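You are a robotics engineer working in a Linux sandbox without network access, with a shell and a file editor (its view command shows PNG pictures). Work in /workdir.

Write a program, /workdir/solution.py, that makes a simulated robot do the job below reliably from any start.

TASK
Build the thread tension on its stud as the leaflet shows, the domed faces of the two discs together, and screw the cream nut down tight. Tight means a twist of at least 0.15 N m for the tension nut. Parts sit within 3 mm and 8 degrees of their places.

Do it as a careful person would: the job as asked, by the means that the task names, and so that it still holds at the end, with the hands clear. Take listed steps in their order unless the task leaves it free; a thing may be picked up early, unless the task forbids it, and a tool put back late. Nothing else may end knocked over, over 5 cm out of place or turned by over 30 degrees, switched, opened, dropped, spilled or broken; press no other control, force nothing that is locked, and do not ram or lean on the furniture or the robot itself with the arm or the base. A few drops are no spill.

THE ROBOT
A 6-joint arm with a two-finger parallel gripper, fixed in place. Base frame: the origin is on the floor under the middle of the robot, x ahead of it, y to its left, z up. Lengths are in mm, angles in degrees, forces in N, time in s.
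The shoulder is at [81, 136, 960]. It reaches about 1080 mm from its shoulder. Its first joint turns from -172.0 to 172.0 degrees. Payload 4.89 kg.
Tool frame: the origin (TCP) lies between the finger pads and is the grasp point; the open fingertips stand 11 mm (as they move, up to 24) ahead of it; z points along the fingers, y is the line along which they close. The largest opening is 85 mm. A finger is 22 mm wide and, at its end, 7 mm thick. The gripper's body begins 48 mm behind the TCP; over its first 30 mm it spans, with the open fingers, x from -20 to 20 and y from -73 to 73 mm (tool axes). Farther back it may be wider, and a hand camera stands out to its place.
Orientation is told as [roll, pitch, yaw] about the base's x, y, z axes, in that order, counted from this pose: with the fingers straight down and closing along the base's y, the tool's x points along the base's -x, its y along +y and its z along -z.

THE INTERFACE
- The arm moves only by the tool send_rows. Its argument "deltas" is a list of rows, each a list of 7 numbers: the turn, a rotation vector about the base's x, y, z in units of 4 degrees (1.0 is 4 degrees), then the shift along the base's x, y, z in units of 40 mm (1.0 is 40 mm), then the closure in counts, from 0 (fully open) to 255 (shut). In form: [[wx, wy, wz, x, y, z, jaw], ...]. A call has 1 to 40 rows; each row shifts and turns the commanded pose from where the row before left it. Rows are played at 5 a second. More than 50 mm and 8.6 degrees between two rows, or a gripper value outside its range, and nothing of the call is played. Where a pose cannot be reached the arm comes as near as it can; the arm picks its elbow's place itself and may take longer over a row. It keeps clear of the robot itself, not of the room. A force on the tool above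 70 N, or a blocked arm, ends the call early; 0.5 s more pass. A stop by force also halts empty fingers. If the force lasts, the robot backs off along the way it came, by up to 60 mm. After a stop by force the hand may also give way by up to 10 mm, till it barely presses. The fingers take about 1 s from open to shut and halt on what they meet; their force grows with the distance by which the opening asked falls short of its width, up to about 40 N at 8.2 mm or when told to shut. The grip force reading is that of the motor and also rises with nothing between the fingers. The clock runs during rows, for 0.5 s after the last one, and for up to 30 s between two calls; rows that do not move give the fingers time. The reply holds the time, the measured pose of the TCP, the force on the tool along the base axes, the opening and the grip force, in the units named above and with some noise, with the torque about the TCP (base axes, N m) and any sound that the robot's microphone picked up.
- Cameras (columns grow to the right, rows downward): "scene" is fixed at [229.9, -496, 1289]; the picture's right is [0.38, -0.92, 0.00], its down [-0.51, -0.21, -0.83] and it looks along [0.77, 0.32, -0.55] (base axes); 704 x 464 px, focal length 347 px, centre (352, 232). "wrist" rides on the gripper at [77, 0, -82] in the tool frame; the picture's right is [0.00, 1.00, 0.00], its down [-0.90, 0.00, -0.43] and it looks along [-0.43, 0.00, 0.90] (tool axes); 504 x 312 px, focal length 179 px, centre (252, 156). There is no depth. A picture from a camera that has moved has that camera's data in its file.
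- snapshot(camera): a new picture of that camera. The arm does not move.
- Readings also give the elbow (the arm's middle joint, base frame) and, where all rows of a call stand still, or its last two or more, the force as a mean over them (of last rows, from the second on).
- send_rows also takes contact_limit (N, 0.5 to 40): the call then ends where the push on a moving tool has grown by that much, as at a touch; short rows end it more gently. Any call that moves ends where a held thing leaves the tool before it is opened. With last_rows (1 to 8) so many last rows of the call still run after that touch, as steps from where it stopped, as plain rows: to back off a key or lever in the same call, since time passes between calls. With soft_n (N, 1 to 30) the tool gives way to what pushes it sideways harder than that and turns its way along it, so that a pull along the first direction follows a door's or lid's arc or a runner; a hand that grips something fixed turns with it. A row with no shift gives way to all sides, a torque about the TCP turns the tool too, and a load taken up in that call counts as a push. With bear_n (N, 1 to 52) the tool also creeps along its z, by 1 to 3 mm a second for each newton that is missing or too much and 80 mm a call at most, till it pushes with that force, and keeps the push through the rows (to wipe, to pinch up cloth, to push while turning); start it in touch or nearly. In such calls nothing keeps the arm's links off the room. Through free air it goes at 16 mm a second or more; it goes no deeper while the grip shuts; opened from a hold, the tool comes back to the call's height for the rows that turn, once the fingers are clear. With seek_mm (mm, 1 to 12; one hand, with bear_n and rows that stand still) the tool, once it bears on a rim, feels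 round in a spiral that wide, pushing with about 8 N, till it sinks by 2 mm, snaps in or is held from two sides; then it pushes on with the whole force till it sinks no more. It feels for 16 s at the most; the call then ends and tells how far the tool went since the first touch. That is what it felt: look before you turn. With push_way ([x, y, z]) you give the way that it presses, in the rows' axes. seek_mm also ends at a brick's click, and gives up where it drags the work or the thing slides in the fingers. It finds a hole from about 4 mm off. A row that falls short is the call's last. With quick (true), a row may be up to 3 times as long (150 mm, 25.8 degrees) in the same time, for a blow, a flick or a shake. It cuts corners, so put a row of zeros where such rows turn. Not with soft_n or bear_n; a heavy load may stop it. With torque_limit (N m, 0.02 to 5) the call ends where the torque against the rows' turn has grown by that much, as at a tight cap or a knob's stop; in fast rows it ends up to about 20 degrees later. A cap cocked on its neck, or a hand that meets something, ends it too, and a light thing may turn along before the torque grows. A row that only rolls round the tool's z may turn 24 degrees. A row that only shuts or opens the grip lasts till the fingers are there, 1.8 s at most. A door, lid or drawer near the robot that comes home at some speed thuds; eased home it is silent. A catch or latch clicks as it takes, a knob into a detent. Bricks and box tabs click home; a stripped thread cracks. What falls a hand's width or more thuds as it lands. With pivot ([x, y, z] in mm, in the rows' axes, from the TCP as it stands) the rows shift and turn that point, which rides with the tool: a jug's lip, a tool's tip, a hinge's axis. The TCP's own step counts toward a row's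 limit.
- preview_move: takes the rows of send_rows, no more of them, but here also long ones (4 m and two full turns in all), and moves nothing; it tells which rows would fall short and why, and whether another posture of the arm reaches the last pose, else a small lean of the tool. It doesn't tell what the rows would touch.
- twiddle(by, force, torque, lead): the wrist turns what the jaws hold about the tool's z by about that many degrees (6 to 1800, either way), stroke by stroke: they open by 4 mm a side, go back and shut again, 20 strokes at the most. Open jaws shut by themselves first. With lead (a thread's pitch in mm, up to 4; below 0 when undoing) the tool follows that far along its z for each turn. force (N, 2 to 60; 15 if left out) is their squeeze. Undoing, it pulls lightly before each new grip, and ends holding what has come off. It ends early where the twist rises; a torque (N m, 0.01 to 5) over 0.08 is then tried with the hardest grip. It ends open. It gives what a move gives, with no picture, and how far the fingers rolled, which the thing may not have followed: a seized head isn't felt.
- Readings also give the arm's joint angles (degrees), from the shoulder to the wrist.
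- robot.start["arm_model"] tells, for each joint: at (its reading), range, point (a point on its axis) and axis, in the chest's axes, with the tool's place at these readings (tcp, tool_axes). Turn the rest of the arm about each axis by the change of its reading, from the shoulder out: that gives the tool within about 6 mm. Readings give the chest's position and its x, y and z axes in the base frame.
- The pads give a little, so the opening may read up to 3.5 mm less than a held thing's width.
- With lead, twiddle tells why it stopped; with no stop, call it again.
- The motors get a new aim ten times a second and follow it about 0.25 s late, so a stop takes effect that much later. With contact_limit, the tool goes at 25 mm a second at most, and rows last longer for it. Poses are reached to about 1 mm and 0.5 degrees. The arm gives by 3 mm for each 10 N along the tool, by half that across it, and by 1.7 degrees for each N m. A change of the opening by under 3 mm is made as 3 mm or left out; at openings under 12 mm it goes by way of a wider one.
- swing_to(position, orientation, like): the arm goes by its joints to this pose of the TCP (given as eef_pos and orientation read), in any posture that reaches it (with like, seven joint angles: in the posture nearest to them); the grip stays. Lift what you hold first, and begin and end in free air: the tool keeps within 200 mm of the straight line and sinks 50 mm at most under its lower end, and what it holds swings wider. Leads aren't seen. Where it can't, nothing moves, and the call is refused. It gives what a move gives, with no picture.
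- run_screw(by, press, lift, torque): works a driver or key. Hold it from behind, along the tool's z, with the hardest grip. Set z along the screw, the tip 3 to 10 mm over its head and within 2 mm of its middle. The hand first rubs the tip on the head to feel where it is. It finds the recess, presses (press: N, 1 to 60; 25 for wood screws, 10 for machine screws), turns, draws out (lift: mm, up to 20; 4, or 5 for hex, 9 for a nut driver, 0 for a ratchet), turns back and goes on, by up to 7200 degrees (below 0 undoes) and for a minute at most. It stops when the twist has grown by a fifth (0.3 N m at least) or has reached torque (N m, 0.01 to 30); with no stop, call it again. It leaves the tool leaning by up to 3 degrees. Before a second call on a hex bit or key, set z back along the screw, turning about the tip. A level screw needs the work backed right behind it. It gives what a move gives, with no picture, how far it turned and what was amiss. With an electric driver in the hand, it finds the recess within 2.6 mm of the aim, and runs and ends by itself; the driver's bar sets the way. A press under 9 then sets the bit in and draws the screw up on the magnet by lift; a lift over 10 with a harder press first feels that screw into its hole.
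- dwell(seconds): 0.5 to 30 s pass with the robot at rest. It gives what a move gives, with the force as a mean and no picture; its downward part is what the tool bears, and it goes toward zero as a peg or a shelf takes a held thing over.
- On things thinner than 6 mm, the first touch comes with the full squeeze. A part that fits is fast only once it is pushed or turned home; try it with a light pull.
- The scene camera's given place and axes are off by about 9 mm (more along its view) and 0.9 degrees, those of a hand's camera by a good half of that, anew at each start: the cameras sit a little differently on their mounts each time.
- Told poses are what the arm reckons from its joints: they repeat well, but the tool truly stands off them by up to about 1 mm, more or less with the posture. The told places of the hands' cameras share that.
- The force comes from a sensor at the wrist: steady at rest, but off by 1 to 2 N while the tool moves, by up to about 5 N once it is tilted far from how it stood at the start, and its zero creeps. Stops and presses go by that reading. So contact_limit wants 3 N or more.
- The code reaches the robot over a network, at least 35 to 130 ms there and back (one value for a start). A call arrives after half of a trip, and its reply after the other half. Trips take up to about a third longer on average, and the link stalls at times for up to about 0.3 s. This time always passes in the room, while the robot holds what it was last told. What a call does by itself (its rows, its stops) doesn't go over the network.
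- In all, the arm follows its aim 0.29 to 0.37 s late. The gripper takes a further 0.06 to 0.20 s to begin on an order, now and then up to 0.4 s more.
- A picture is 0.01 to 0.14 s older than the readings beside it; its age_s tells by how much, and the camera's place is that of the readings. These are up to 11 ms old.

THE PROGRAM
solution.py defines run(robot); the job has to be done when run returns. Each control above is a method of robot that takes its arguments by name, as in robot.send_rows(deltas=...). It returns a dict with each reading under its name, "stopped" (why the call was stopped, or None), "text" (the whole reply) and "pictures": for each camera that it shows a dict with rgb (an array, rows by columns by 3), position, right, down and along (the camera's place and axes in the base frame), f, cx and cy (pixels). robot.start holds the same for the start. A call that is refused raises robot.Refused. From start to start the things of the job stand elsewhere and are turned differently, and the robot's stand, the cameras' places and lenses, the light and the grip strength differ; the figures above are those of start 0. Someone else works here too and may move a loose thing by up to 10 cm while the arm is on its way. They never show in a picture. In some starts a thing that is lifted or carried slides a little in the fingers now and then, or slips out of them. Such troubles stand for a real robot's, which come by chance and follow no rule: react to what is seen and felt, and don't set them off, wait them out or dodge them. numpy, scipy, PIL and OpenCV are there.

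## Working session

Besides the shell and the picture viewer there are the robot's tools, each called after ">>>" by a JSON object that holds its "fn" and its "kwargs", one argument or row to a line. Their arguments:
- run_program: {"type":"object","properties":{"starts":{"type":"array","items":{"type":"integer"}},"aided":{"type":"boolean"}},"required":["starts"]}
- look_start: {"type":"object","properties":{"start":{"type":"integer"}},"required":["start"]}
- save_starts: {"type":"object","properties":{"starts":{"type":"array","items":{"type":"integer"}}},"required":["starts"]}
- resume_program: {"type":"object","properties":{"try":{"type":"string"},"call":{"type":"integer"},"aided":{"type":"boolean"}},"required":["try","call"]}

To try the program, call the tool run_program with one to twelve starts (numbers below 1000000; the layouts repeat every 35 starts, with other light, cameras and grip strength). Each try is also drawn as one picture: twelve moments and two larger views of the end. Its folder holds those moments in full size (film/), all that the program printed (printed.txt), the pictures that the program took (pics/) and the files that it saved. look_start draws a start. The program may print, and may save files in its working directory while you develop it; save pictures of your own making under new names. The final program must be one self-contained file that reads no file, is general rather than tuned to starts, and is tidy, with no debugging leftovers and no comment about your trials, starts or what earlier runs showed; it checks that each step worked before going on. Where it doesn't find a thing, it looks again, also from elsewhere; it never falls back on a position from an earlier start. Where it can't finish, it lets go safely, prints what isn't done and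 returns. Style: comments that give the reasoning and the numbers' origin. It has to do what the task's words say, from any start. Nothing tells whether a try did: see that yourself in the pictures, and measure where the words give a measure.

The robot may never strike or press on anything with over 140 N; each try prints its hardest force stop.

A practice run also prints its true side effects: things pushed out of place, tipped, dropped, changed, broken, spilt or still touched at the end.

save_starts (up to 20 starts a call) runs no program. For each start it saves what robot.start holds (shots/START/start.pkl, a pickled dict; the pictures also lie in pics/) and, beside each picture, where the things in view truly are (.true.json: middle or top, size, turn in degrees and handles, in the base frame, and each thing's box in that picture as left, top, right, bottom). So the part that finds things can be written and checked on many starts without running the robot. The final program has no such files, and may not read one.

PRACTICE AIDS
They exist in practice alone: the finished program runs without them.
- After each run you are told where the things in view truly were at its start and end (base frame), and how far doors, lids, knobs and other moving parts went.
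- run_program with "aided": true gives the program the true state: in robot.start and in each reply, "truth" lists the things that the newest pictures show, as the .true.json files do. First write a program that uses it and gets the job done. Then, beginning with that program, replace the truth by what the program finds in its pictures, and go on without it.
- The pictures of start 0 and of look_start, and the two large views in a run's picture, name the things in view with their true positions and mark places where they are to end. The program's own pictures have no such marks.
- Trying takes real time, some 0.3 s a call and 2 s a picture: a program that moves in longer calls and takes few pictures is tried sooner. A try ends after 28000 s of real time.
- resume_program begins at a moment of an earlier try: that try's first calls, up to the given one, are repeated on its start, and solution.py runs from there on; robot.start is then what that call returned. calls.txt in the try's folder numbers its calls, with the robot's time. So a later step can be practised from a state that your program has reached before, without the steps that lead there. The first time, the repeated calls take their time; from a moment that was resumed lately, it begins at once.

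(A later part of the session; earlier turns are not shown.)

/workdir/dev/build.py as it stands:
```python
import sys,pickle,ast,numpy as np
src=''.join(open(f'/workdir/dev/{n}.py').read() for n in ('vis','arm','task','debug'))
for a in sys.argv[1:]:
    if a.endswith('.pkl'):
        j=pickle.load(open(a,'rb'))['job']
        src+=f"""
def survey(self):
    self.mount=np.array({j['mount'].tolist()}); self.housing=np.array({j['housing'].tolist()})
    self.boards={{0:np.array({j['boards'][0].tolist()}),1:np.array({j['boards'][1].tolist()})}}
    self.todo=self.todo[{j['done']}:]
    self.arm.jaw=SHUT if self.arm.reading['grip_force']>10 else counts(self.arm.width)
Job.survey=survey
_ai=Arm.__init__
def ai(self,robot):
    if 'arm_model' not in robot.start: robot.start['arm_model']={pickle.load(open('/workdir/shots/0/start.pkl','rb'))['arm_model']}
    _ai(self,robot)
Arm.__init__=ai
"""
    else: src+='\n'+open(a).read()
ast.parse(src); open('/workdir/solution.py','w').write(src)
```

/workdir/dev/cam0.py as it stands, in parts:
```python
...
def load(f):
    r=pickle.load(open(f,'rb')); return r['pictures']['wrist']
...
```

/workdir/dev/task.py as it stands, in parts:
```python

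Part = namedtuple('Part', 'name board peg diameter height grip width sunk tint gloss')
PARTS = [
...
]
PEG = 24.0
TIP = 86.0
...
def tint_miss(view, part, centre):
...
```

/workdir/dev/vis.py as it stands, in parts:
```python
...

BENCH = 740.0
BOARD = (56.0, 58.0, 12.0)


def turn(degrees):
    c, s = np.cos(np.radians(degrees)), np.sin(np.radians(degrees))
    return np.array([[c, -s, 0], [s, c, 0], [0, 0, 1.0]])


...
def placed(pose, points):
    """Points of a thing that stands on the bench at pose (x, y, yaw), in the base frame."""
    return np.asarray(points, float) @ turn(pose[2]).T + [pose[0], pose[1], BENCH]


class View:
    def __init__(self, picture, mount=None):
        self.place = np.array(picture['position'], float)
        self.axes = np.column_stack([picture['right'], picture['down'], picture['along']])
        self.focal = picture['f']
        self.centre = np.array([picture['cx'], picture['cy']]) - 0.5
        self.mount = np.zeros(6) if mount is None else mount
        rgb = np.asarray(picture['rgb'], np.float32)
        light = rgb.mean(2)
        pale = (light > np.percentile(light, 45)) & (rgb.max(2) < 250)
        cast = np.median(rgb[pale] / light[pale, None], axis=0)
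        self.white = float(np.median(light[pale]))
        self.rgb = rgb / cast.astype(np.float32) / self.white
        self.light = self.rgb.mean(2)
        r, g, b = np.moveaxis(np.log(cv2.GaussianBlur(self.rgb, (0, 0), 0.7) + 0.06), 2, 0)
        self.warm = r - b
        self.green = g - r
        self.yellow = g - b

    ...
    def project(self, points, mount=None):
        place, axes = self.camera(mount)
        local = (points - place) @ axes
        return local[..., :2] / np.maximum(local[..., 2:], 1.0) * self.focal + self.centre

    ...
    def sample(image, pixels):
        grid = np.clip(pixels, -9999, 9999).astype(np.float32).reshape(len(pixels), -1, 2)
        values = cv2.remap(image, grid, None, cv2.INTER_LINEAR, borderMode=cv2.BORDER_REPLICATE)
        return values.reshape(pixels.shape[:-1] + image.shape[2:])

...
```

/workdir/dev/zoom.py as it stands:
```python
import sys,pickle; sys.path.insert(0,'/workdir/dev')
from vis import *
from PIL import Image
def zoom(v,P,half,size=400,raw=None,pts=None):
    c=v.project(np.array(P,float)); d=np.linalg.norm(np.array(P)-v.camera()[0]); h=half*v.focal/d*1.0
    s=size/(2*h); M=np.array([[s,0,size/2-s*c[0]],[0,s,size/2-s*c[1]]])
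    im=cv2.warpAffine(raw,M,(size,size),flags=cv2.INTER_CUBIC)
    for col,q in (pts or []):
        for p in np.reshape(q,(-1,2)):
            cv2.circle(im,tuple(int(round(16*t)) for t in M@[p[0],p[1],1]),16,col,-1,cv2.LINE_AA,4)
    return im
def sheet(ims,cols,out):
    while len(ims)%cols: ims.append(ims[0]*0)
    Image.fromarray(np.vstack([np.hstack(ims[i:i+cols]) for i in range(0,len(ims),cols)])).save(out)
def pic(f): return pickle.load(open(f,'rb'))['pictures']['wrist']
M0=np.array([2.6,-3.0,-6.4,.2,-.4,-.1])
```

View /workdir/dev/m1.png

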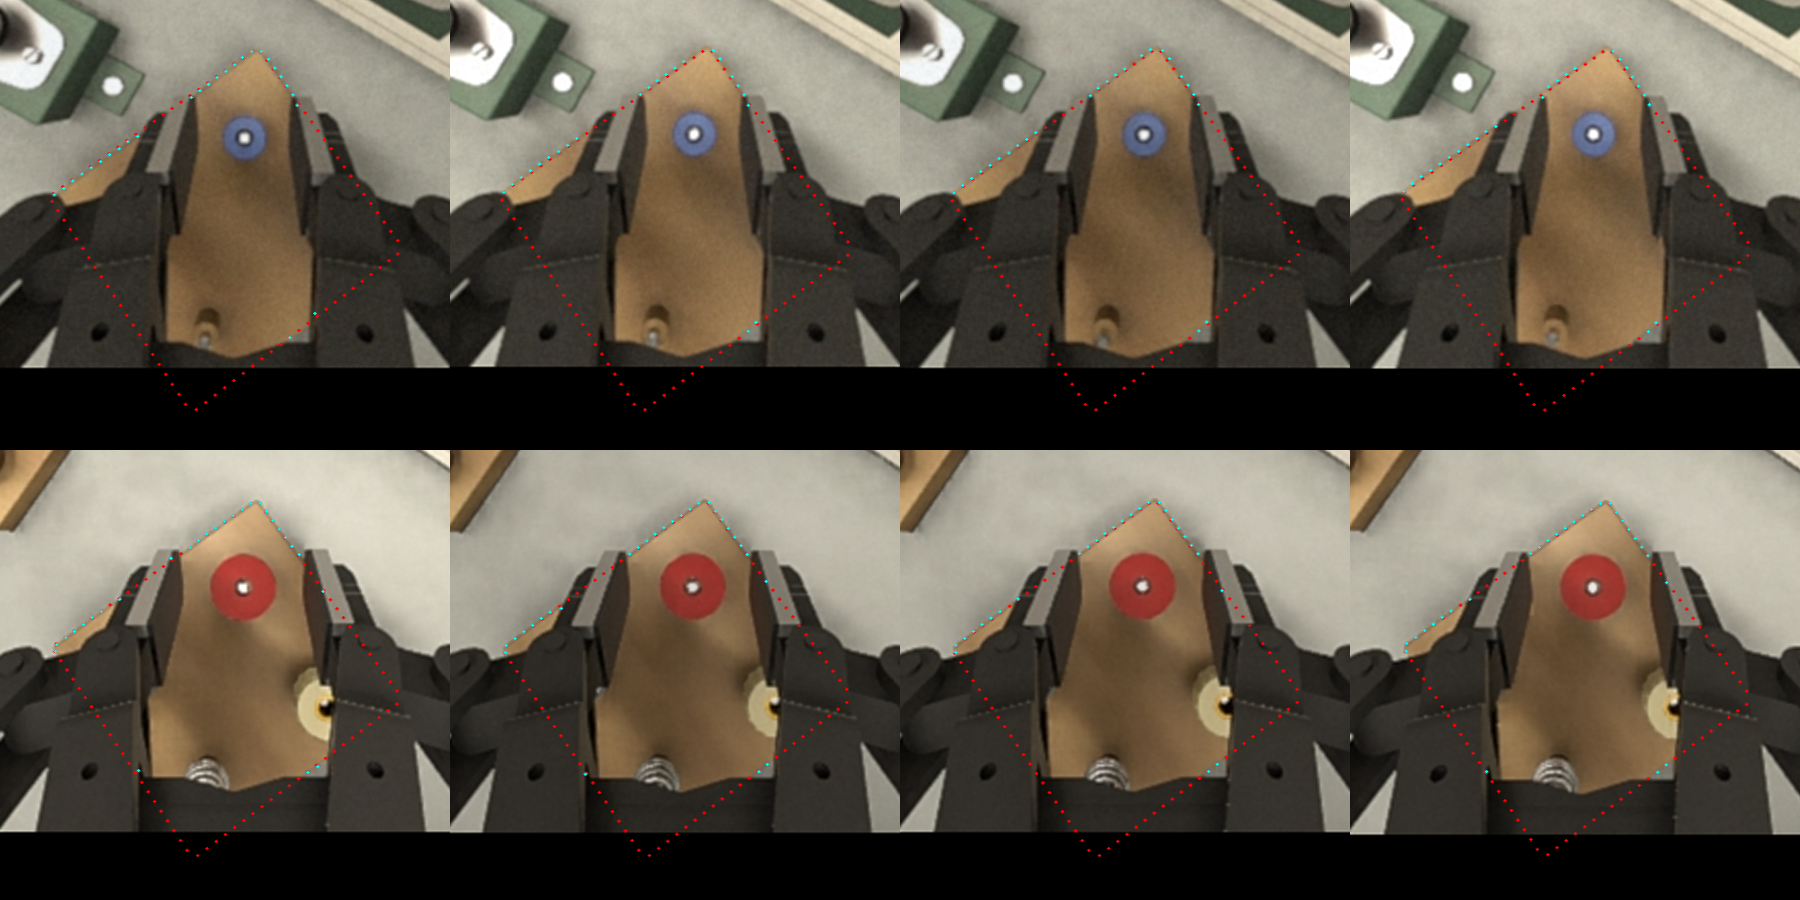

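```bash
cd /workdir && cat > dev/rim.py <<'E'


def silhouette(view, part, foot, axis=UP):
    """Pixels evenly round a part's outline, with their outward directions; foot is the middle of its underside."""
    across = np.cross(axis, [0.6, 0.8, 0.01])
    across /= np.linalg.norm(across)
    angles = np.radians(np.arange(0, 360, 10))[:, None]
    circle = np.cos(angles) * across + np.sin(angles) * np.cross(axis, across)
    points = np.vstack([foot + up * axis + radius * circle for up, radius in part.profile])
    hull = cv2.convexHull(view.project(points).astype(np.float32))[:, 0]
    hull = np.vstack([hull, hull[:1]])
    run = np.r_[0, np.cumsum(np.linalg.norm(np.diff(hull, axis=0), axis=1))]
    marks = np.linspace(0, run[-1], 48, endpoint=False)
    pixels = np.column_stack([np.interp(marks, run, hull[:, k]) for k in (0, 1)])
    along = np.roll(pixels, -1, 0) - np.roll(pixels, 1, 0)
    return pixels, np.column_stack([along[:, 1], -along[:, 0]]) / np.linalg.norm(along, axis=1, keepdims=True)


def rim_scores(view, part, foot, axis, shifts):
    """For each shift of the part, how much of its outline lies on an edge in the picture (0 to 1)."""
    pixels, outward = silhouette(view, part, foot, axis)
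    pixels = pixels + (view.project(foot + shifts) - view.project(foot))[:, None]
    along = outward[:, ::-1] * [1, -1]

    def step(way):
        return np.linalg.norm(view.sample(view.tone, pixels + way) - view.sample(view.tone, pixels - way), axis=-1)

    return np.tanh(np.maximum(step(outward) - step(along), 0) / 0.3).mean(1)


def grid(reach, cell):
    ticks = np.arange(-reach, reach + cell / 2, cell)
    return np.array([[x, y, 0] for x in ticks for y in ticks])


def fit_rim(views, part, foot, axis=UP, reach=6.0):
    for reach, cell in ((reach, 0.75), (0.75, 0.25)):
        shifts = grid(reach, cell)
        score = np.mean([rim_scores(view, part, foot, axis, shifts) for view in views], 0)
        foot = foot + shifts[score.argmax()]
    return score.max(), foot
E
python3 - <<'E'
s=open('/workdir/dev/vis.py').read()
s=s.replace("""        self.light = self.rgb.mean(2)
""","""        self.light = self.rgb.mean(2)
        self.tone = np.log(self.rgb + 0.1)
""").replace("BENCH = 740.0\n","BENCH = 740.0\nUP = np.array([0.0, 0, 1])\n")
open('/workdir/dev/vis.py','w').write(s)
s=open('/workdir/dev/task.py').read()
a=s.index("Part = namedtuple"); b=s.index("PEG = 24.0")
s=s[:a]+'''Part = namedtuple('Part', 'name board peg diameter height profile grip width sunk tint gloss')
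PARTS = [
    Part('check spring barrel', 0, (28, -30), 22, 12, [(0, 11), (12, 11)], 4, 20.8, 44, (0, 0, -1.2), 0.5),
    Part('felt washer', 1, (-28, 30), 28, 4, [(0, 14), (4, 14)], 2, 26.4, 50, (-0.8, 0.04, -0.35), 0.3),
    Part('lower tension disc', 0, (28, 30), 28, 4, [(0, 14), (2, 14)], 2, 26.4, 60, (0, 0, -0.6), 1),
    Part('upper tension disc', 1, (-28, -30), 28, 4, [(2, 14), (4, 14)], 2, 26.4, 64, (0, 0, -0.6), 1),
    Part('release washer', 0, (-28, -30), 21, 4, [(0, 10.5), (4, 10.5)], 2, 20.0, 67, (-0.25, 0.95, -0.4), 1),
    Part('cone spring', 1, (28, -30), 20, 16, [(0, 9.7), (16, 5.7)], 3, 18.4, 67.5, (-0.04, 0, -0.5), 1),
    Part('stop washer', 0, (-28, 30), 18, 4, [(0, 9), (4, 9)], 2, 17.3, 79, (0.2, -0.47, -0.6), 0.3),
    Part('tension nut', 1, (28, 30), 25, 12, [(0, 12.3), (12, 12.3)], 4, 24.3, 85.3, (-0.05, 0.25, -0.1), 0.8),
]
'''+s[b:]
open('/workdir/dev/task.py','w').write(s)
E
sed -i "s/('vis','arm','task','debug')/('vis','rim','arm','task','debug')/" dev/build.py
cat > dev/load.py <<'E'
import sys,glob,pickle,time; sys.path.insert(0,'/workdir/dev')
exec(''.join(open(f'/workdir/dev/{n}.py').read() for n in ('vis','rim','arm','task')))
from zoom import zoom,sheet
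np.set_printoptions(precision=2,suppress=True,linewidth=200)
def rec(f):
    r=pickle.load(open(f,'rb')); return r,View(r['pictures']['wrist'],r['job']['mount'])
E
cat > dev/t8.py <<'E'
exec(open('/workdir/dev/load.py').read())
E={}
for f in sorted(glob.glob('runs/01[346]*/*_pre.pkl')):
    r,v=rec(f); part=PARTS[r['job']['done']]
    foot=placed(r['job']['boards'][part.board],[*part.peg,PEG])
    T=[t for t in r['truth'] if t['name'] in part.name and np.linalg.norm(t['centre']-foot)<15]
    sc,ft=fit_rim([v],part,foot+[2,-1.5,0])
    off,_=fit_rim([v],part,foot+[17,10,0])
    t=np.array(T[0]['centre']) if T else foot*np.nan
    E.setdefault(part.name,[]).append([sc,off,*(turn(r['arm']['orientation'][2]).T@(ft-t))[:2],np.linalg.norm((ft-foot)[:2]),tint_miss(v,part,ft)])
for k,e in E.items():
    e=np.array(e); print(k.ljust(20),len(e),'score',np.percentile(e[:,0],[0,50]),'off',np.percentile(e[:,1],[50,100]),'err mean',np.nanmean(e[:,2:4],0),'sd',np.nanstd(e[:,2:4],0),'max',np.nanmax(abs(e[:,2:4])).round(2),'vs board',e[:,4].max().round(2),'tint',e[:,5].max().round(2))
E
python3 dev/t8.py
```

```text
check spring barrel  18 score [0.78 0.93] off [0.26 0.33] err mean [-0.25  0.16] sd [0.76 0.62] max 1.88 vs board 1.03 tint 0.06
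felt washer          20 score [0.75 0.86] off [0.23 0.33] err mean [-0.35  0.16] sd [0.66 0.64] max 1.77 vs board 1.46 tint 0.21
lower tension disc   17 score [0.41 0.67] off [0.24 0.33] err mean [-0.32  0.16] sd [1.04 0.9 ] max 1.79 vs board 2.0 tint 0.04
upper tension disc   17 score [0.8  0.88] off [0.22 0.35] err mean [0.4  0.14] sd [1.09 0.84] max 2.42 vs board 1.82 tint 0.07
release washer       17 score [0.9  0.99] off [0.27 0.33] err mean [-0.33  0.23] sd [0.66 0.7 ] max 2.45 vs board 1.25 tint 0.18
cone spring          13 score [0.64 0.71] off [0.29 0.34] err mean [ 0.42 -0.02] sd [0.82 0.64] max 1.89 vs board 0.9 tint 0.02
stop washer          15 score [0.77 0.81] off [0.27 0.37] err mean [-0.36 -0.09] sd [0.78 0.48] max 1.54 vs board 1.35 tint 0.07
tension nut          12 score [0.88 0.92] off [0.28 0.35] err mean [ 0.02 -0.07] sd [0.46 0.73] max 1.81 vs board 1.0 tint 0.06
```

```bash
cd /workdir; ls dev runs; cat dev/vis.py
```

```text
dev:
arm.py
build.py
build.sh
cam0.py
crop.py
data.py
debug.py
lib0.py
lib1.py
load.py
m1.png
m2.png
mont.py
ov.py
ov0.png
ov1.png
ov2.png
ov3.png
rim.py
sum.py
t1.py
t2.py
t3.py
t4.py
t5.py
t6.py
t7.py
t8.py
task.py
vis.py
x1.py
x2.py
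zoom.py

runs:
002_start1
004_start0
005_start0
006_start0
007_start0
008_start0
009_start0
010_start0
011_start0
012_start0
012_start1
012_start10
012_start11
012_start2
012_start3
012_start4
012_start5
012_start6
012_start7
012_start8
012_start9
013_start1
013_start3
014_start10
014_start11
014_start2
014_start21
014_start26
014_start32
014_start4
014_start5
014_start6
014_start7
014_start8
014_start9
015_start1
016_start1
016_start26
016_start5
016_start8
from collections import namedtuple
from functools import cached_property

import cv2
import numpy as np
from scipy import ndimage
from scipy.optimize import least_squares
from scipy.spatial.transform import Rotation

BENCH = 740.0
UP = np.array([0.0, 0, 1])
BOARD = (56.0, 58.0, 12.0)


def turn(degrees):
    c, s = np.cos(np.radians(degrees)), np.sin(np.radians(degrees))
    return np.array([[c, -s, 0], [s, c, 0], [0, 0, 1.0]])


def ramp(value, low, high):
    return np.clip((value - low) / (high - low), 0, 1)


def placed(pose, points):
    """Points of a thing that stands on the bench at pose (x, y, yaw), in the base frame."""
    return np.asarray(points, float) @ turn(pose[2]).T + [pose[0], pose[1], BENCH]


class View:
    def __init__(self, picture, mount=None):
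        self.place = np.array(picture['position'], float)
        self.axes = np.column_stack([picture['right'], picture['down'], picture['along']])
        self.focal = picture['f']
        self.centre = np.array([picture['cx'], picture['cy']]) - 0.5
        self.mount = np.zeros(6) if mount is None else mount
        rgb = np.asarray(picture['rgb'], np.float32)
        light = rgb.mean(2)
        pale = (light > np.percentile(light, 45)) & (rgb.max(2) < 250)
        cast = np.median(rgb[pale] / light[pale, None], axis=0)
        self.white = float(np.median(light[pale]))
        self.rgb = rgb / cast.astype(np.float32) / self.white
        self.light = self.rgb.mean(2)
        self.tone = np.log(self.rgb + 0.1)
        r, g, b = np.moveaxis(np.log(cv2.GaussianBlur(self.rgb, (0, 0), 0.7) + 0.06), 2, 0)
        self.warm = r - b
        self.green = g - r
        self.yellow = g - b

    def camera(self, mount=None):
        mount = self.mount if mount is None else mount
        return (self.place + self.axes @ mount[:3],
                self.axes @ Rotation.from_rotvec(np.radians(mount[3:])).as_matrix())

    def project(self, points, mount=None):
        place, axes = self.camera(mount)
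        local = (points - place) @ axes
        return local[..., :2] / np.maximum(local[..., 2:], 1.0) * self.focal + self.centre

    def shows(self, pixels):
        rows, cols = self.light.shape
        return ((pixels >= 1) & (pixels <= [cols - 2, rows - 2])).all(-1)

    @staticmethod
    def sample(image, pixels):
        grid = np.clip(pixels, -9999, 9999).astype(np.float32).reshape(len(pixels), -1, 2)
        values = cv2.remap(image, grid, None, cv2.INTER_LINEAR, borderMode=cv2.BORDER_REPLICATE)
        return values.reshape(pixels.shape[:-1] + image.shape[2:])

    @cached_property
    def wood(self):
        hue = -self.green / np.maximum(self.warm, 0.05)
        return ramp(self.warm, 0.15, 0.32) * ramp(hue, 0.15, 0.28) * ramp(hue, 0.8, 0.6)

    @cached_property
    def paint(self):
        return ramp(np.minimum(self.green, 2 * self.yellow + 0.05), 0.02, 0.12)


CELL = 5.0


def plan_view(view, image, height, centre, reach):
    ticks = np.arange(-reach, reach + 1, CELL)
    x, y = np.meshgrid(centre[0] + ticks, centre[1] + ticks)
    pixels = view.project(np.dstack([x, y, np.full_like(x, height)]))
    return (view.sample(image, pixels) * view.shows(pixels)).astype(np.float32), x, y


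def box_kernel(yaw, u_range, v_range):
    ticks = np.arange(-100, 101, CELL)
    x, y = np.meshgrid(ticks, ticks)
    u, v, _ = np.moveaxis(np.dstack([x, y, 0 * x]) @ turn(yaw), 2, 0)
    inside = (u >= u_range[0]) & (u <= u_range[1]) & (v >= v_range[0]) & (v <= v_range[1])
    return (inside / inside.sum()).astype(np.float32)


def peaks(score, yaws, x, y, least, apart):
    best = score.max(0)
    rows, cols = np.nonzero((best == ndimage.maximum_filter(best, int(apart / (x[0, 1] - x[0, 0])))) & (best > least))
    found = [(best[r, c], np.array([x[r, c], y[r, c], yaws[score[:, r, c].argmax()]])) for r, c in zip(rows, cols)]
    return sorted(found, key=lambda f: -f[0])


def spot_boards(view, centre, reach):
    wood, x, y = plan_view(view, view.wood, BENCH + 9, centre, reach)
    yaws = np.arange(0, 90, 7.5)
    score = []
    for yaw in yaws:
        sides = [cv2.filter2D(wood, -1, box_kernel(yaw + k, (66, 80), (-50, 50))) for k in (0, 90, 180, 270)]
        rims = [cv2.filter2D(wood, -1, box_kernel(yaw + k, (30, 55), (-55, 55))) for k in (0, 90, 180, 270)]
        whole = cv2.filter2D(wood, -1, box_kernel(yaw, (-55, 55), (-55, 55)))
        score.append((whole + np.min(rims, 0)) / 2 - (np.mean(sides, 0) + np.max(sides, 0)) / 2)
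    return peaks(np.array(score), yaws, x, y, 0.1, 120)


def spot_kit(view, axis=(60, 0)):
    boards = [b for b in spot_boards(view, axis, 1100)[:8] if 350 < np.hypot(*(b[1][:2] - axis)) < 1150]
    best = (0, None, None)
    for i, (s1, p1) in enumerate(boards):
        for s2, p2 in boards[:i]:
            if 140 < np.linalg.norm((p1 - p2)[:2]) < 520:
                paint, x, y = plan_view(view, view.paint, BENCH + 18, (p1 + p2) / 2, 150)
                g = cv2.blur(paint, (13, 13)).max()
                score = min(s1, s2) + (s1 + s2) / 4 + min(g, 0.3)
                if score > best[0]:
                    best = (score, p1, p2)
    return best


class Shape:
    """Boxes (half length, half width, height) round a common middle, all of one colour."""

    def __init__(self, boxes, colour, contrast, channel, halo):
        self.boxes, self.colour, self.contrast, self.channel, self.halo = boxes, colour, contrast, channel, halo

    def outline(self, pose, eye, pitch=5.0):
        """Points on the edges that are seen against the background, and a step along each edge."""
        eye = (eye - [pose[0], pose[1], BENCH]) @ turn(pose[2])
        points, steps = [], []
        for box in self.boxes:
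            high = np.array(box)
            low = high * [-1, -1, 0]
            faces = np.array([eye < low, eye > high])
            for axis in range(3):
                a, b = (axis + 1) % 3, (axis + 2) % 3
                for i, j in np.ndindex(2, 2):
                    if faces[i, a] == faces[j, b]:
                        continue
                    along = np.arange(low[axis] + pitch / 2, high[axis] - 1.5, pitch)
                    edge = np.zeros((len(along), 3))
                    edge[:, axis], edge[:, a], edge[:, b] = along, (low, high)[i][a], (low, high)[j][b]
                    # Signed so that the step crossed with the line of sight points out of the box.
                    step = np.eye(3)[axis] * (1 if (i == j) == faces[i, a] else -1)
                    for other in self.boxes:
                        if other is not box:
                            edge = edge[~crosses(eye, edge, other)]
                    points.append(edge)
                    steps.append(np.tile(step, (len(edge), 1)))
        return np.vstack(points), np.vstack(steps)


def crosses(eye, points, box, margin=2.0):
    """Whether the lines of sight through the points pass through the box."""
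    high = np.array(box) + margin
    low = np.array([-high[0], -high[1], 0])
    way = points - eye + 1e-9
    near, far = (low - eye) / way, (high - eye) / way
    return np.minimum(near, far).max(1) < np.maximum(near, far).min(1)


PEG_BOARD = Shape([(56.0, 58.0, 12.0)], 'warm', 0.12, 2, 0.25)
HOUSING = Shape([(40.0, 26.0, 27.0), (62.0, 12.0, 2.5)], 'green', 0.035, 0, -0.1)


def trace(view, shape, pose):
    """The outline's points, their pixels and their outward directions in the picture."""
    points, steps = shape.outline(pose, view.camera()[0])
    pixels = view.project(placed(pose, points))
    along = view.project(placed(pose, points + steps)) - pixels
    outward = np.column_stack([-along[:, 1], along[:, 0]])
    return points, pixels, outward / np.linalg.norm(outward, axis=1, keepdims=True)


def match(views, shape, guess, reach, yaws, cell=3.0):
    """Poses near a guess, best first, by how much of the outline has the shape's colour on its inside."""
    ticks = np.arange(-reach, reach + 1, cell)
    x, y = np.meshgrid(ticks, ticks)
    shifts = np.dstack([x, y, 0 * x]).reshape(-1, 1, 3)
    score = np.zeros((len(yaws), x.size))
    for view in views:
        colour = getattr(view, shape.colour)
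        for k, yaw in enumerate(yaws):
            pose = [guess[0], guess[1], yaw]
            points, _, outward = trace(view, shape, pose)
            pixels = view.project(placed(pose, points) + shifts)
            gap = 4 * view.focal / np.linalg.norm(placed(pose, [0, 0, 0]) - view.place) * outward
            step = view.sample(colour, pixels - gap) - view.sample(colour, pixels + gap)
            score[k] += (np.clip(step / (2.5 * shape.contrast), -1, 1) * view.shows(pixels)).mean(1) / len(views)
    return peaks(score.reshape(-1, *x.shape), yaws, x + guess[0], y + guess[1], 0.1, 40)


def find_edges(view, shape, pose, span):
    points, pixels, outward = trace(view, shape, pose)
    ticks = np.arange(-span, span + 0.01, 0.25)
    side = np.column_stack([-outward[:, 1], outward[:, 0]])
    lines = pixels[:, None] + ticks[:, None] * outward[:, None]

    def profile(image, offset):
        return np.mean([view.sample(image, lines + (offset * outward + k * side)[:, None]) for k in (-1, 0, 1)], 0)

    channel, colour = view.rgb[..., shape.channel].copy(), getattr(view, shape.colour)
    rise = profile(channel, 0.75) - profile(channel, -0.75)
    fits = (profile(colour, -2.0) - profile(colour, 2.5) > shape.contrast) & (profile(view.light, 2.5) > 0.3)
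    best = np.where(fits, rise, -1).argmax(1)
    rows = np.arange(len(best))
    inner = np.clip(best, 2, len(ticks) - 3)
    before, peak, after = (rise[rows, inner + k] for k in (-2, 0, 2))
    bend = np.minimum(before - 2 * peak + after, -1e-6)
    at = ticks[inner] + np.clip(0.25 * (before - after) / bend, -0.5, 0.5)
    good = fits[rows, best] & (best == inner) & (peak > 0.04) & (peak >= np.maximum(before, after))
    found = pixels + (at[:, None] - shape.halo) * outward
    good &= view.shows(found - 3 * outward) & view.shows(found + 3 * outward)
    return points[good], found[good], outward[good], len(points)


def adjust(views, shapes, poses, calibrate=False, spans=(6, 4, 2.5, 2)):
    poses = np.array(poses, float)
    for span in spans:
        seen = [(view, k, *find_edges(view, shape, poses[k], span)) for view in views for k, shape in enumerate(shapes)]

        def misses(x):
            mount = x[poses.size:] if calibrate else None
            return [((view.project(placed(x[3 * k:3 * k + 3], points), mount) - found) * outward).sum(1)
                    for view, k, points, found, outward, _ in seen]

        def cost(x):
            return np.concatenate(misses(x) + [(x - prior) * weight])

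        start = np.r_[poses.ravel(), views[0].mount if calibrate else []]
        prior = np.r_[poses.ravel(), np.zeros(6 * calibrate)]
        weight = np.r_[np.full(poses.size, 0.01), [0.1, 0.1, 0.1, 1, 1, 1] * calibrate]
        x = least_squares(cost, start, loss='cauchy', f_scale=span / 5, max_nfev=25).x
        poses = x[:poses.size].reshape(-1, 3)
        if calibrate:
            for view in views:
                view.mount = x[poses.size:]
    share = np.array([(abs(m) < 0.8).sum() / s[-1] for m, s in zip(misses(x), seen)])
    return poses, share.reshape(len(views), len(shapes))


def spot_housing(views, middle):
    best = (0, None)
    for _, guess in match(views, HOUSING, middle, 150, np.arange(0, 180, 10.0), 5.0)[:4]:
        poses, share = adjust(views, [HOUSING], [guess], spans=(6, 4, 2.5))
        if share.mean() > best[0]:
            best = (share.mean(), poses[0])
    return best
```

```bash
cd /workdir; cat dev/rim.py dev/arm.py dev/debug.py dev/build.py dev/load.py dev/sum.py dev/x2.py
```

```text
def silhouette(view, part, foot, axis=UP):
    """Pixels evenly round a part's outline, with their outward directions; foot is the middle of its underside."""
    across = np.cross(axis, [0.6, 0.8, 0.01])
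    across /= np.linalg.norm(across)
    angles = np.radians(np.arange(0, 360, 10))[:, None]
    circle = np.cos(angles) * across + np.sin(angles) * np.cross(axis, across)
    points = np.vstack([foot + up * axis + radius * circle for up, radius in part.profile])
    hull = cv2.convexHull(view.project(points).astype(np.float32))[:, 0]
    hull = np.vstack([hull, hull[:1]])
    run = np.r_[0, np.cumsum(np.linalg.norm(np.diff(hull, axis=0), axis=1))]
    marks = np.linspace(0, run[-1], 48, endpoint=False)
    pixels = np.column_stack([np.interp(marks, run, hull[:, k]) for k in (0, 1)])
    along = np.roll(pixels, -1, 0) - np.roll(pixels, 1, 0)
    return pixels, np.column_stack([along[:, 1], -along[:, 0]]) / np.linalg.norm(along, axis=1, keepdims=True)


def rim_scores(view, part, foot, axis, shifts):
    """For each shift of the part, how much of its outline lies on an edge in the picture (0 to 1)."""
    pixels, outward = silhouette(view, part, foot, axis)
    pixels = pixels + (view.project(foot + shifts) - view.project(foot))[:, None]
    along = outward[:, ::-1] * [1, -1]

    def step(way):
        return np.linalg.norm(view.sample(view.tone, pixels + way) - view.sample(view.tone, pixels - way), axis=-1)

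    return np.tanh(np.maximum(step(outward) - step(along), 0) / 0.3).mean(1)


def grid(reach, cell):
    ticks = np.arange(-reach, reach + cell / 2, cell)
    return np.array([[x, y, 0] for x in ticks for y in ticks])


def fit_rim(views, part, foot, axis=UP, reach=6.0):
    for reach, cell in ((reach, 0.75), (0.75, 0.25)):
        shifts = grid(reach, cell)
        score = np.mean([rim_scores(view, part, foot, axis, shifts) for view in views], 0)
        foot = foot + shifts[score.argmax()]
    return score.max(), foot


def rotation(yaw, pitch, roll=0.0):
    """The tool's axes, as columns, for an orientation as the robot tells it."""
    return Rotation.from_euler('xyz', [roll, pitch, yaw], degrees=True).as_matrix() @ np.diag([-1.0, 1, -1])


def turn_between(before, after):
    return np.degrees(Rotation.from_matrix(after @ before.T).as_rotvec())


def counts(opening):
    """The closure that gives an opening; the table was read off the empty gripper."""
    return float(np.interp(opening, [0, 24.8, 38.7, 52, 85], [255, 180, 140, 100, 0]))


SHUT = 255.0


class Arm:
    def __init__(self, robot):
        self.robot = robot
        self.reading = robot.start
        self.model = robot.start['arm_model']
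        self.chest = np.array(robot.start['chest position'])
        self.pillar = (self.chest + self.model['point'][0])[:2]
        self.jaw = 0.0

    @property
    def place(self):
        return np.array(self.reading['eef_pos'], float)

    @property
    def axes(self):
        roll, pitch, yaw = self.reading['orientation']
        return rotation(yaw, pitch, roll)

    @property
    def pitch(self):
        return self.reading['orientation'][1]

    @property
    def yaw(self):
        """The yaw, counted on past 180 degrees as the wrist winds up."""
        joints = self.reading['joint angles']
        wound = joints[0] - joints[-1]
        return wound + (self.reading['orientation'][2] - wound + 180) % 360 - 180

    @property
    def width(self):
        return self.reading['gripper_width']

    def bearing(self, point):
        return np.degrees(np.arctan2(point[1] - self.pillar[1], point[0] - self.pillar[0]))

    def send(self, rows, **limits):
        """Plays rows of (turn in degrees, shift in mm); false if something stopped them."""
        deltas = [[*map(float, np.divide(row, [4, 4, 4, 40, 40, 40])), self.jaw] for row in rows]
        for first in range(0, len(deltas), 40):
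            self.reading = self.robot.send_rows(deltas=deltas[first:first + 40], **limits)
            if self.reading['stopped']:
                return False
        return True

    def move(self, place, yaw=None, pitch=None, step=40.0, rest=0, **limits):
        """Goes in a straight line. The yaw runs evenly, not the shortest way, which the wrist may not have."""
        shift = np.asarray(place, float) - self.place
        if yaw is None:
            count = int(np.linalg.norm(shift) // step) + 1
            turns = np.zeros((count, 3))
        else:
            start, end = [self.yaw, self.pitch, self.reading['orientation'][0]], [yaw, pitch, 0]
            count = int(max(np.linalg.norm(shift) / step, np.linalg.norm(np.subtract(end, start)) / 8)) + 1
            axes = [rotation(*angles) for angles in np.linspace(start, end, count + 1)]
            turns = [turn_between(a, b) for a, b in zip(axes, axes[1:])]
        return self.send([np.r_[w, shift / count] for w in turns] + [np.zeros(6)] * rest, **limits)

    def settle(self, place):
        """Takes out what a move left over: the joints stick by about half a millimetre."""
        for _ in range(3):
            miss = place - self.place
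            if np.hypot(*miss[:2]) < 0.5 and abs(miss[2]) < 0.8:
                break
            self.move(place, rest=1)

    def grip(self, jaw, rows=1):
        self.jaw = jaw
        self.send([np.zeros(6)] * rows)

    def slack(self, place, yaw, pitch):
        """How many degrees the joints would have to spare at a pose; below zero if it is out of reach."""
        model, goal = self.model, rotation(yaw, pitch)
        angles = np.array(model['at'], float)
        angles[0] += self.bearing(place) - self.bearing(self.chest + model['tcp'])
        angles[-1] = angles[0] - yaw
        for _ in range(30):
            spin, shift, screws = np.eye(3), self.chest, []
            for axis, point, change in zip(model['axis'], model['point'], angles - model['at']):
                axis, point = spin @ axis, spin @ point + shift
                joint = Rotation.from_rotvec(np.radians(change) * axis).as_matrix()
                spin, shift = joint @ spin, joint @ (shift - point) + point
                screws.append((axis, point))
            tcp = spin @ model['tcp'] + shift
            miss = np.r_[place - tcp, 5 * turn_between(spin @ np.transpose(model['tool_axes']), goal)]
            if np.linalg.norm(miss) < 0.5:
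                low, high = np.transpose(model['range'])
                spare = np.minimum(angles - low, high - angles)
                spare[3] -= 12
                return spare[high > low].min() - 4
            rates = np.array([np.r_[np.radians(np.cross(axis, tcp - point)), 5 * axis] for axis, point in screws]).T
            change = rates.T @ np.linalg.solve(rates @ rates.T + 0.05 * np.eye(6), miss)
            angles += change / max(1, abs(change).max() / 20)
        return -1.0


# ---- development only ----
import pickle
np.set_printoptions(precision=2, suppress=True, linewidth=250)
LOG = open('log.txt', 'w')
DBG = {'n': 0}
def note(*a):
    print(*[np.round(x, 2) if isinstance(x, (float, np.floating)) else (x.ravel() if isinstance(x, np.ndarray) else x) for x in a], file=LOG, flush=True)
def show(tag):
    l = DBG['job'].arm.reading
    note('  >', tag, l['time'], l['eef_pos'], l['orientation'], 'F', l.get('mean force', l['force']), 'w', l['gripper_width'], l['grip_force'], (l['stopped'] or '')[:150], l.get('sound', ''))
def truth(part, hold):
    arm = DBG['job'].arm
    c = arm.place + arm.axes @ hold + [0, 0, part.height / 2]
    T = [t for t in DBG.get('truth') or [] if t['name'] in part.name]
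    if T:
        t = min(T, key=lambda t: np.linalg.norm(t['centre'] - c))
        note('  truth', DBG['tag'], t['centre'], 'tilt', t['tilt'], 'off(level frame)', turn(arm.yaw).T @ (t['centre'] - c), 'w', arm.width)
_init, _send = Job.__init__, Arm.send
def init(self, robot):
    _init(self, robot); DBG['job'] = self
def snap(self, tag=''):
    r = self.robot.snapshot(camera='wrist')
    DBG['truth'] = r.get('truth'); DBG['n'] += 1; DBG['tag'] = '%02d_%s' % (DBG['n'], tag)
    r['arm'] = {k: v for k, v in self.arm.reading.items() if k not in ('pictures', 'truth')}
    r['job'] = dict(mount=self.mount, boards=dict(self.boards), housing=self.housing, done=8 - len(self.todo))
    pickle.dump(r, open(DBG['tag'] + '.pkl', 'wb'))
    return View(r['pictures']['wrist'], self.mount)
def send(self, rows, **k):
    ok = _send(self, rows, **k)
    if (not ok and 'seek_mm' not in k) or self.reading.get('sound'): show('STOP')
    return ok
Job.__init__, Job.snap, Arm.send = init, snap, send
import sys,pickle,ast,numpy as np
src=''.join(open(f'/workdir/dev/{n}.py').read() for n in ('vis','rim','arm','task','debug'))
for a in sys.argv[1:]:
    if a.endswith('.pkl'):
        j=pickle.load(open(a,'rb'))['job']
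        src+=f"""
def survey(self):
    self.mount=np.array({j['mount'].tolist()}); self.housing=np.array({j['housing'].tolist()})
    self.boards={{0:np.array({j['boards'][0].tolist()}),1:np.array({j['boards'][1].tolist()})}}
    self.todo=self.todo[{j['done']}:]
    self.arm.jaw=SHUT if self.arm.reading['grip_force']>10 else counts(self.arm.width)
Job.survey=survey
_ai=Arm.__init__
def ai(self,robot):
    if 'arm_model' not in robot.start: robot.start['arm_model']={pickle.load(open('/workdir/shots/0/start.pkl','rb'))['arm_model']}
    _ai(self,robot)
Arm.__init__=ai
"""
    else: src+='\n'+open(a).read()
ast.parse(src); open('/workdir/solution.py','w').write(src)
import sys,glob,pickle,time; sys.path.insert(0,'/workdir/dev')
exec(''.join(open(f'/workdir/dev/{n}.py').read() for n in ('vis','rim','arm','task')))
from zoom import zoom,sheet
np.set_printoptions(precision=2,suppress=True,linewidth=200)
def rec(f):
    r=pickle.load(open(f,'rb')); return r,View(r['pictures']['wrist'],r['job']['mount'])
import sys,re,glob
for d in sorted(glob.glob(f'/workdir/runs/{sys.argv[1]}*')):
    print('==',d.split('/')[-1]); line=''
    for l in open(d+'/log.txt'):
        l=l.rstrip()
        if l.startswith('pre'):
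            if line: print(line)
            line=' '.join(l.split()[1:3])[:12].ljust(12)
        elif 'truth' in l and 'over' in l: line+=' over t%s %s'%(re.search(r'tilt (\d+)',l)[1],re.findall(r'\[.*?\]',l)[1])
        elif l.startswith('touch at'): line+=' touch '+l.split()[-1].strip(']')
        elif '> still' in l: line+=' F'+re.findall(r'\[.*?\]',l)[2].split(',')[-1].strip(']')
        elif l.startswith('level'): line+=' L'+l.split()[1]
        elif 'truth' in l: line+=' %s z%s t%s'%(l.split()[1][3:],re.findall(r'\[.*?\]',l)[0].split(',')[-1].strip(']'),re.search(r'tilt (\d+)',l)[1])
        elif 'STOP' in l and 'left the tool' in l: line+=' LEFT'
        elif l.startswith('relocate') or 'no grip' in l: line+=' '+l[:20]
    print(line)
Job.tighten=lambda self: None
```

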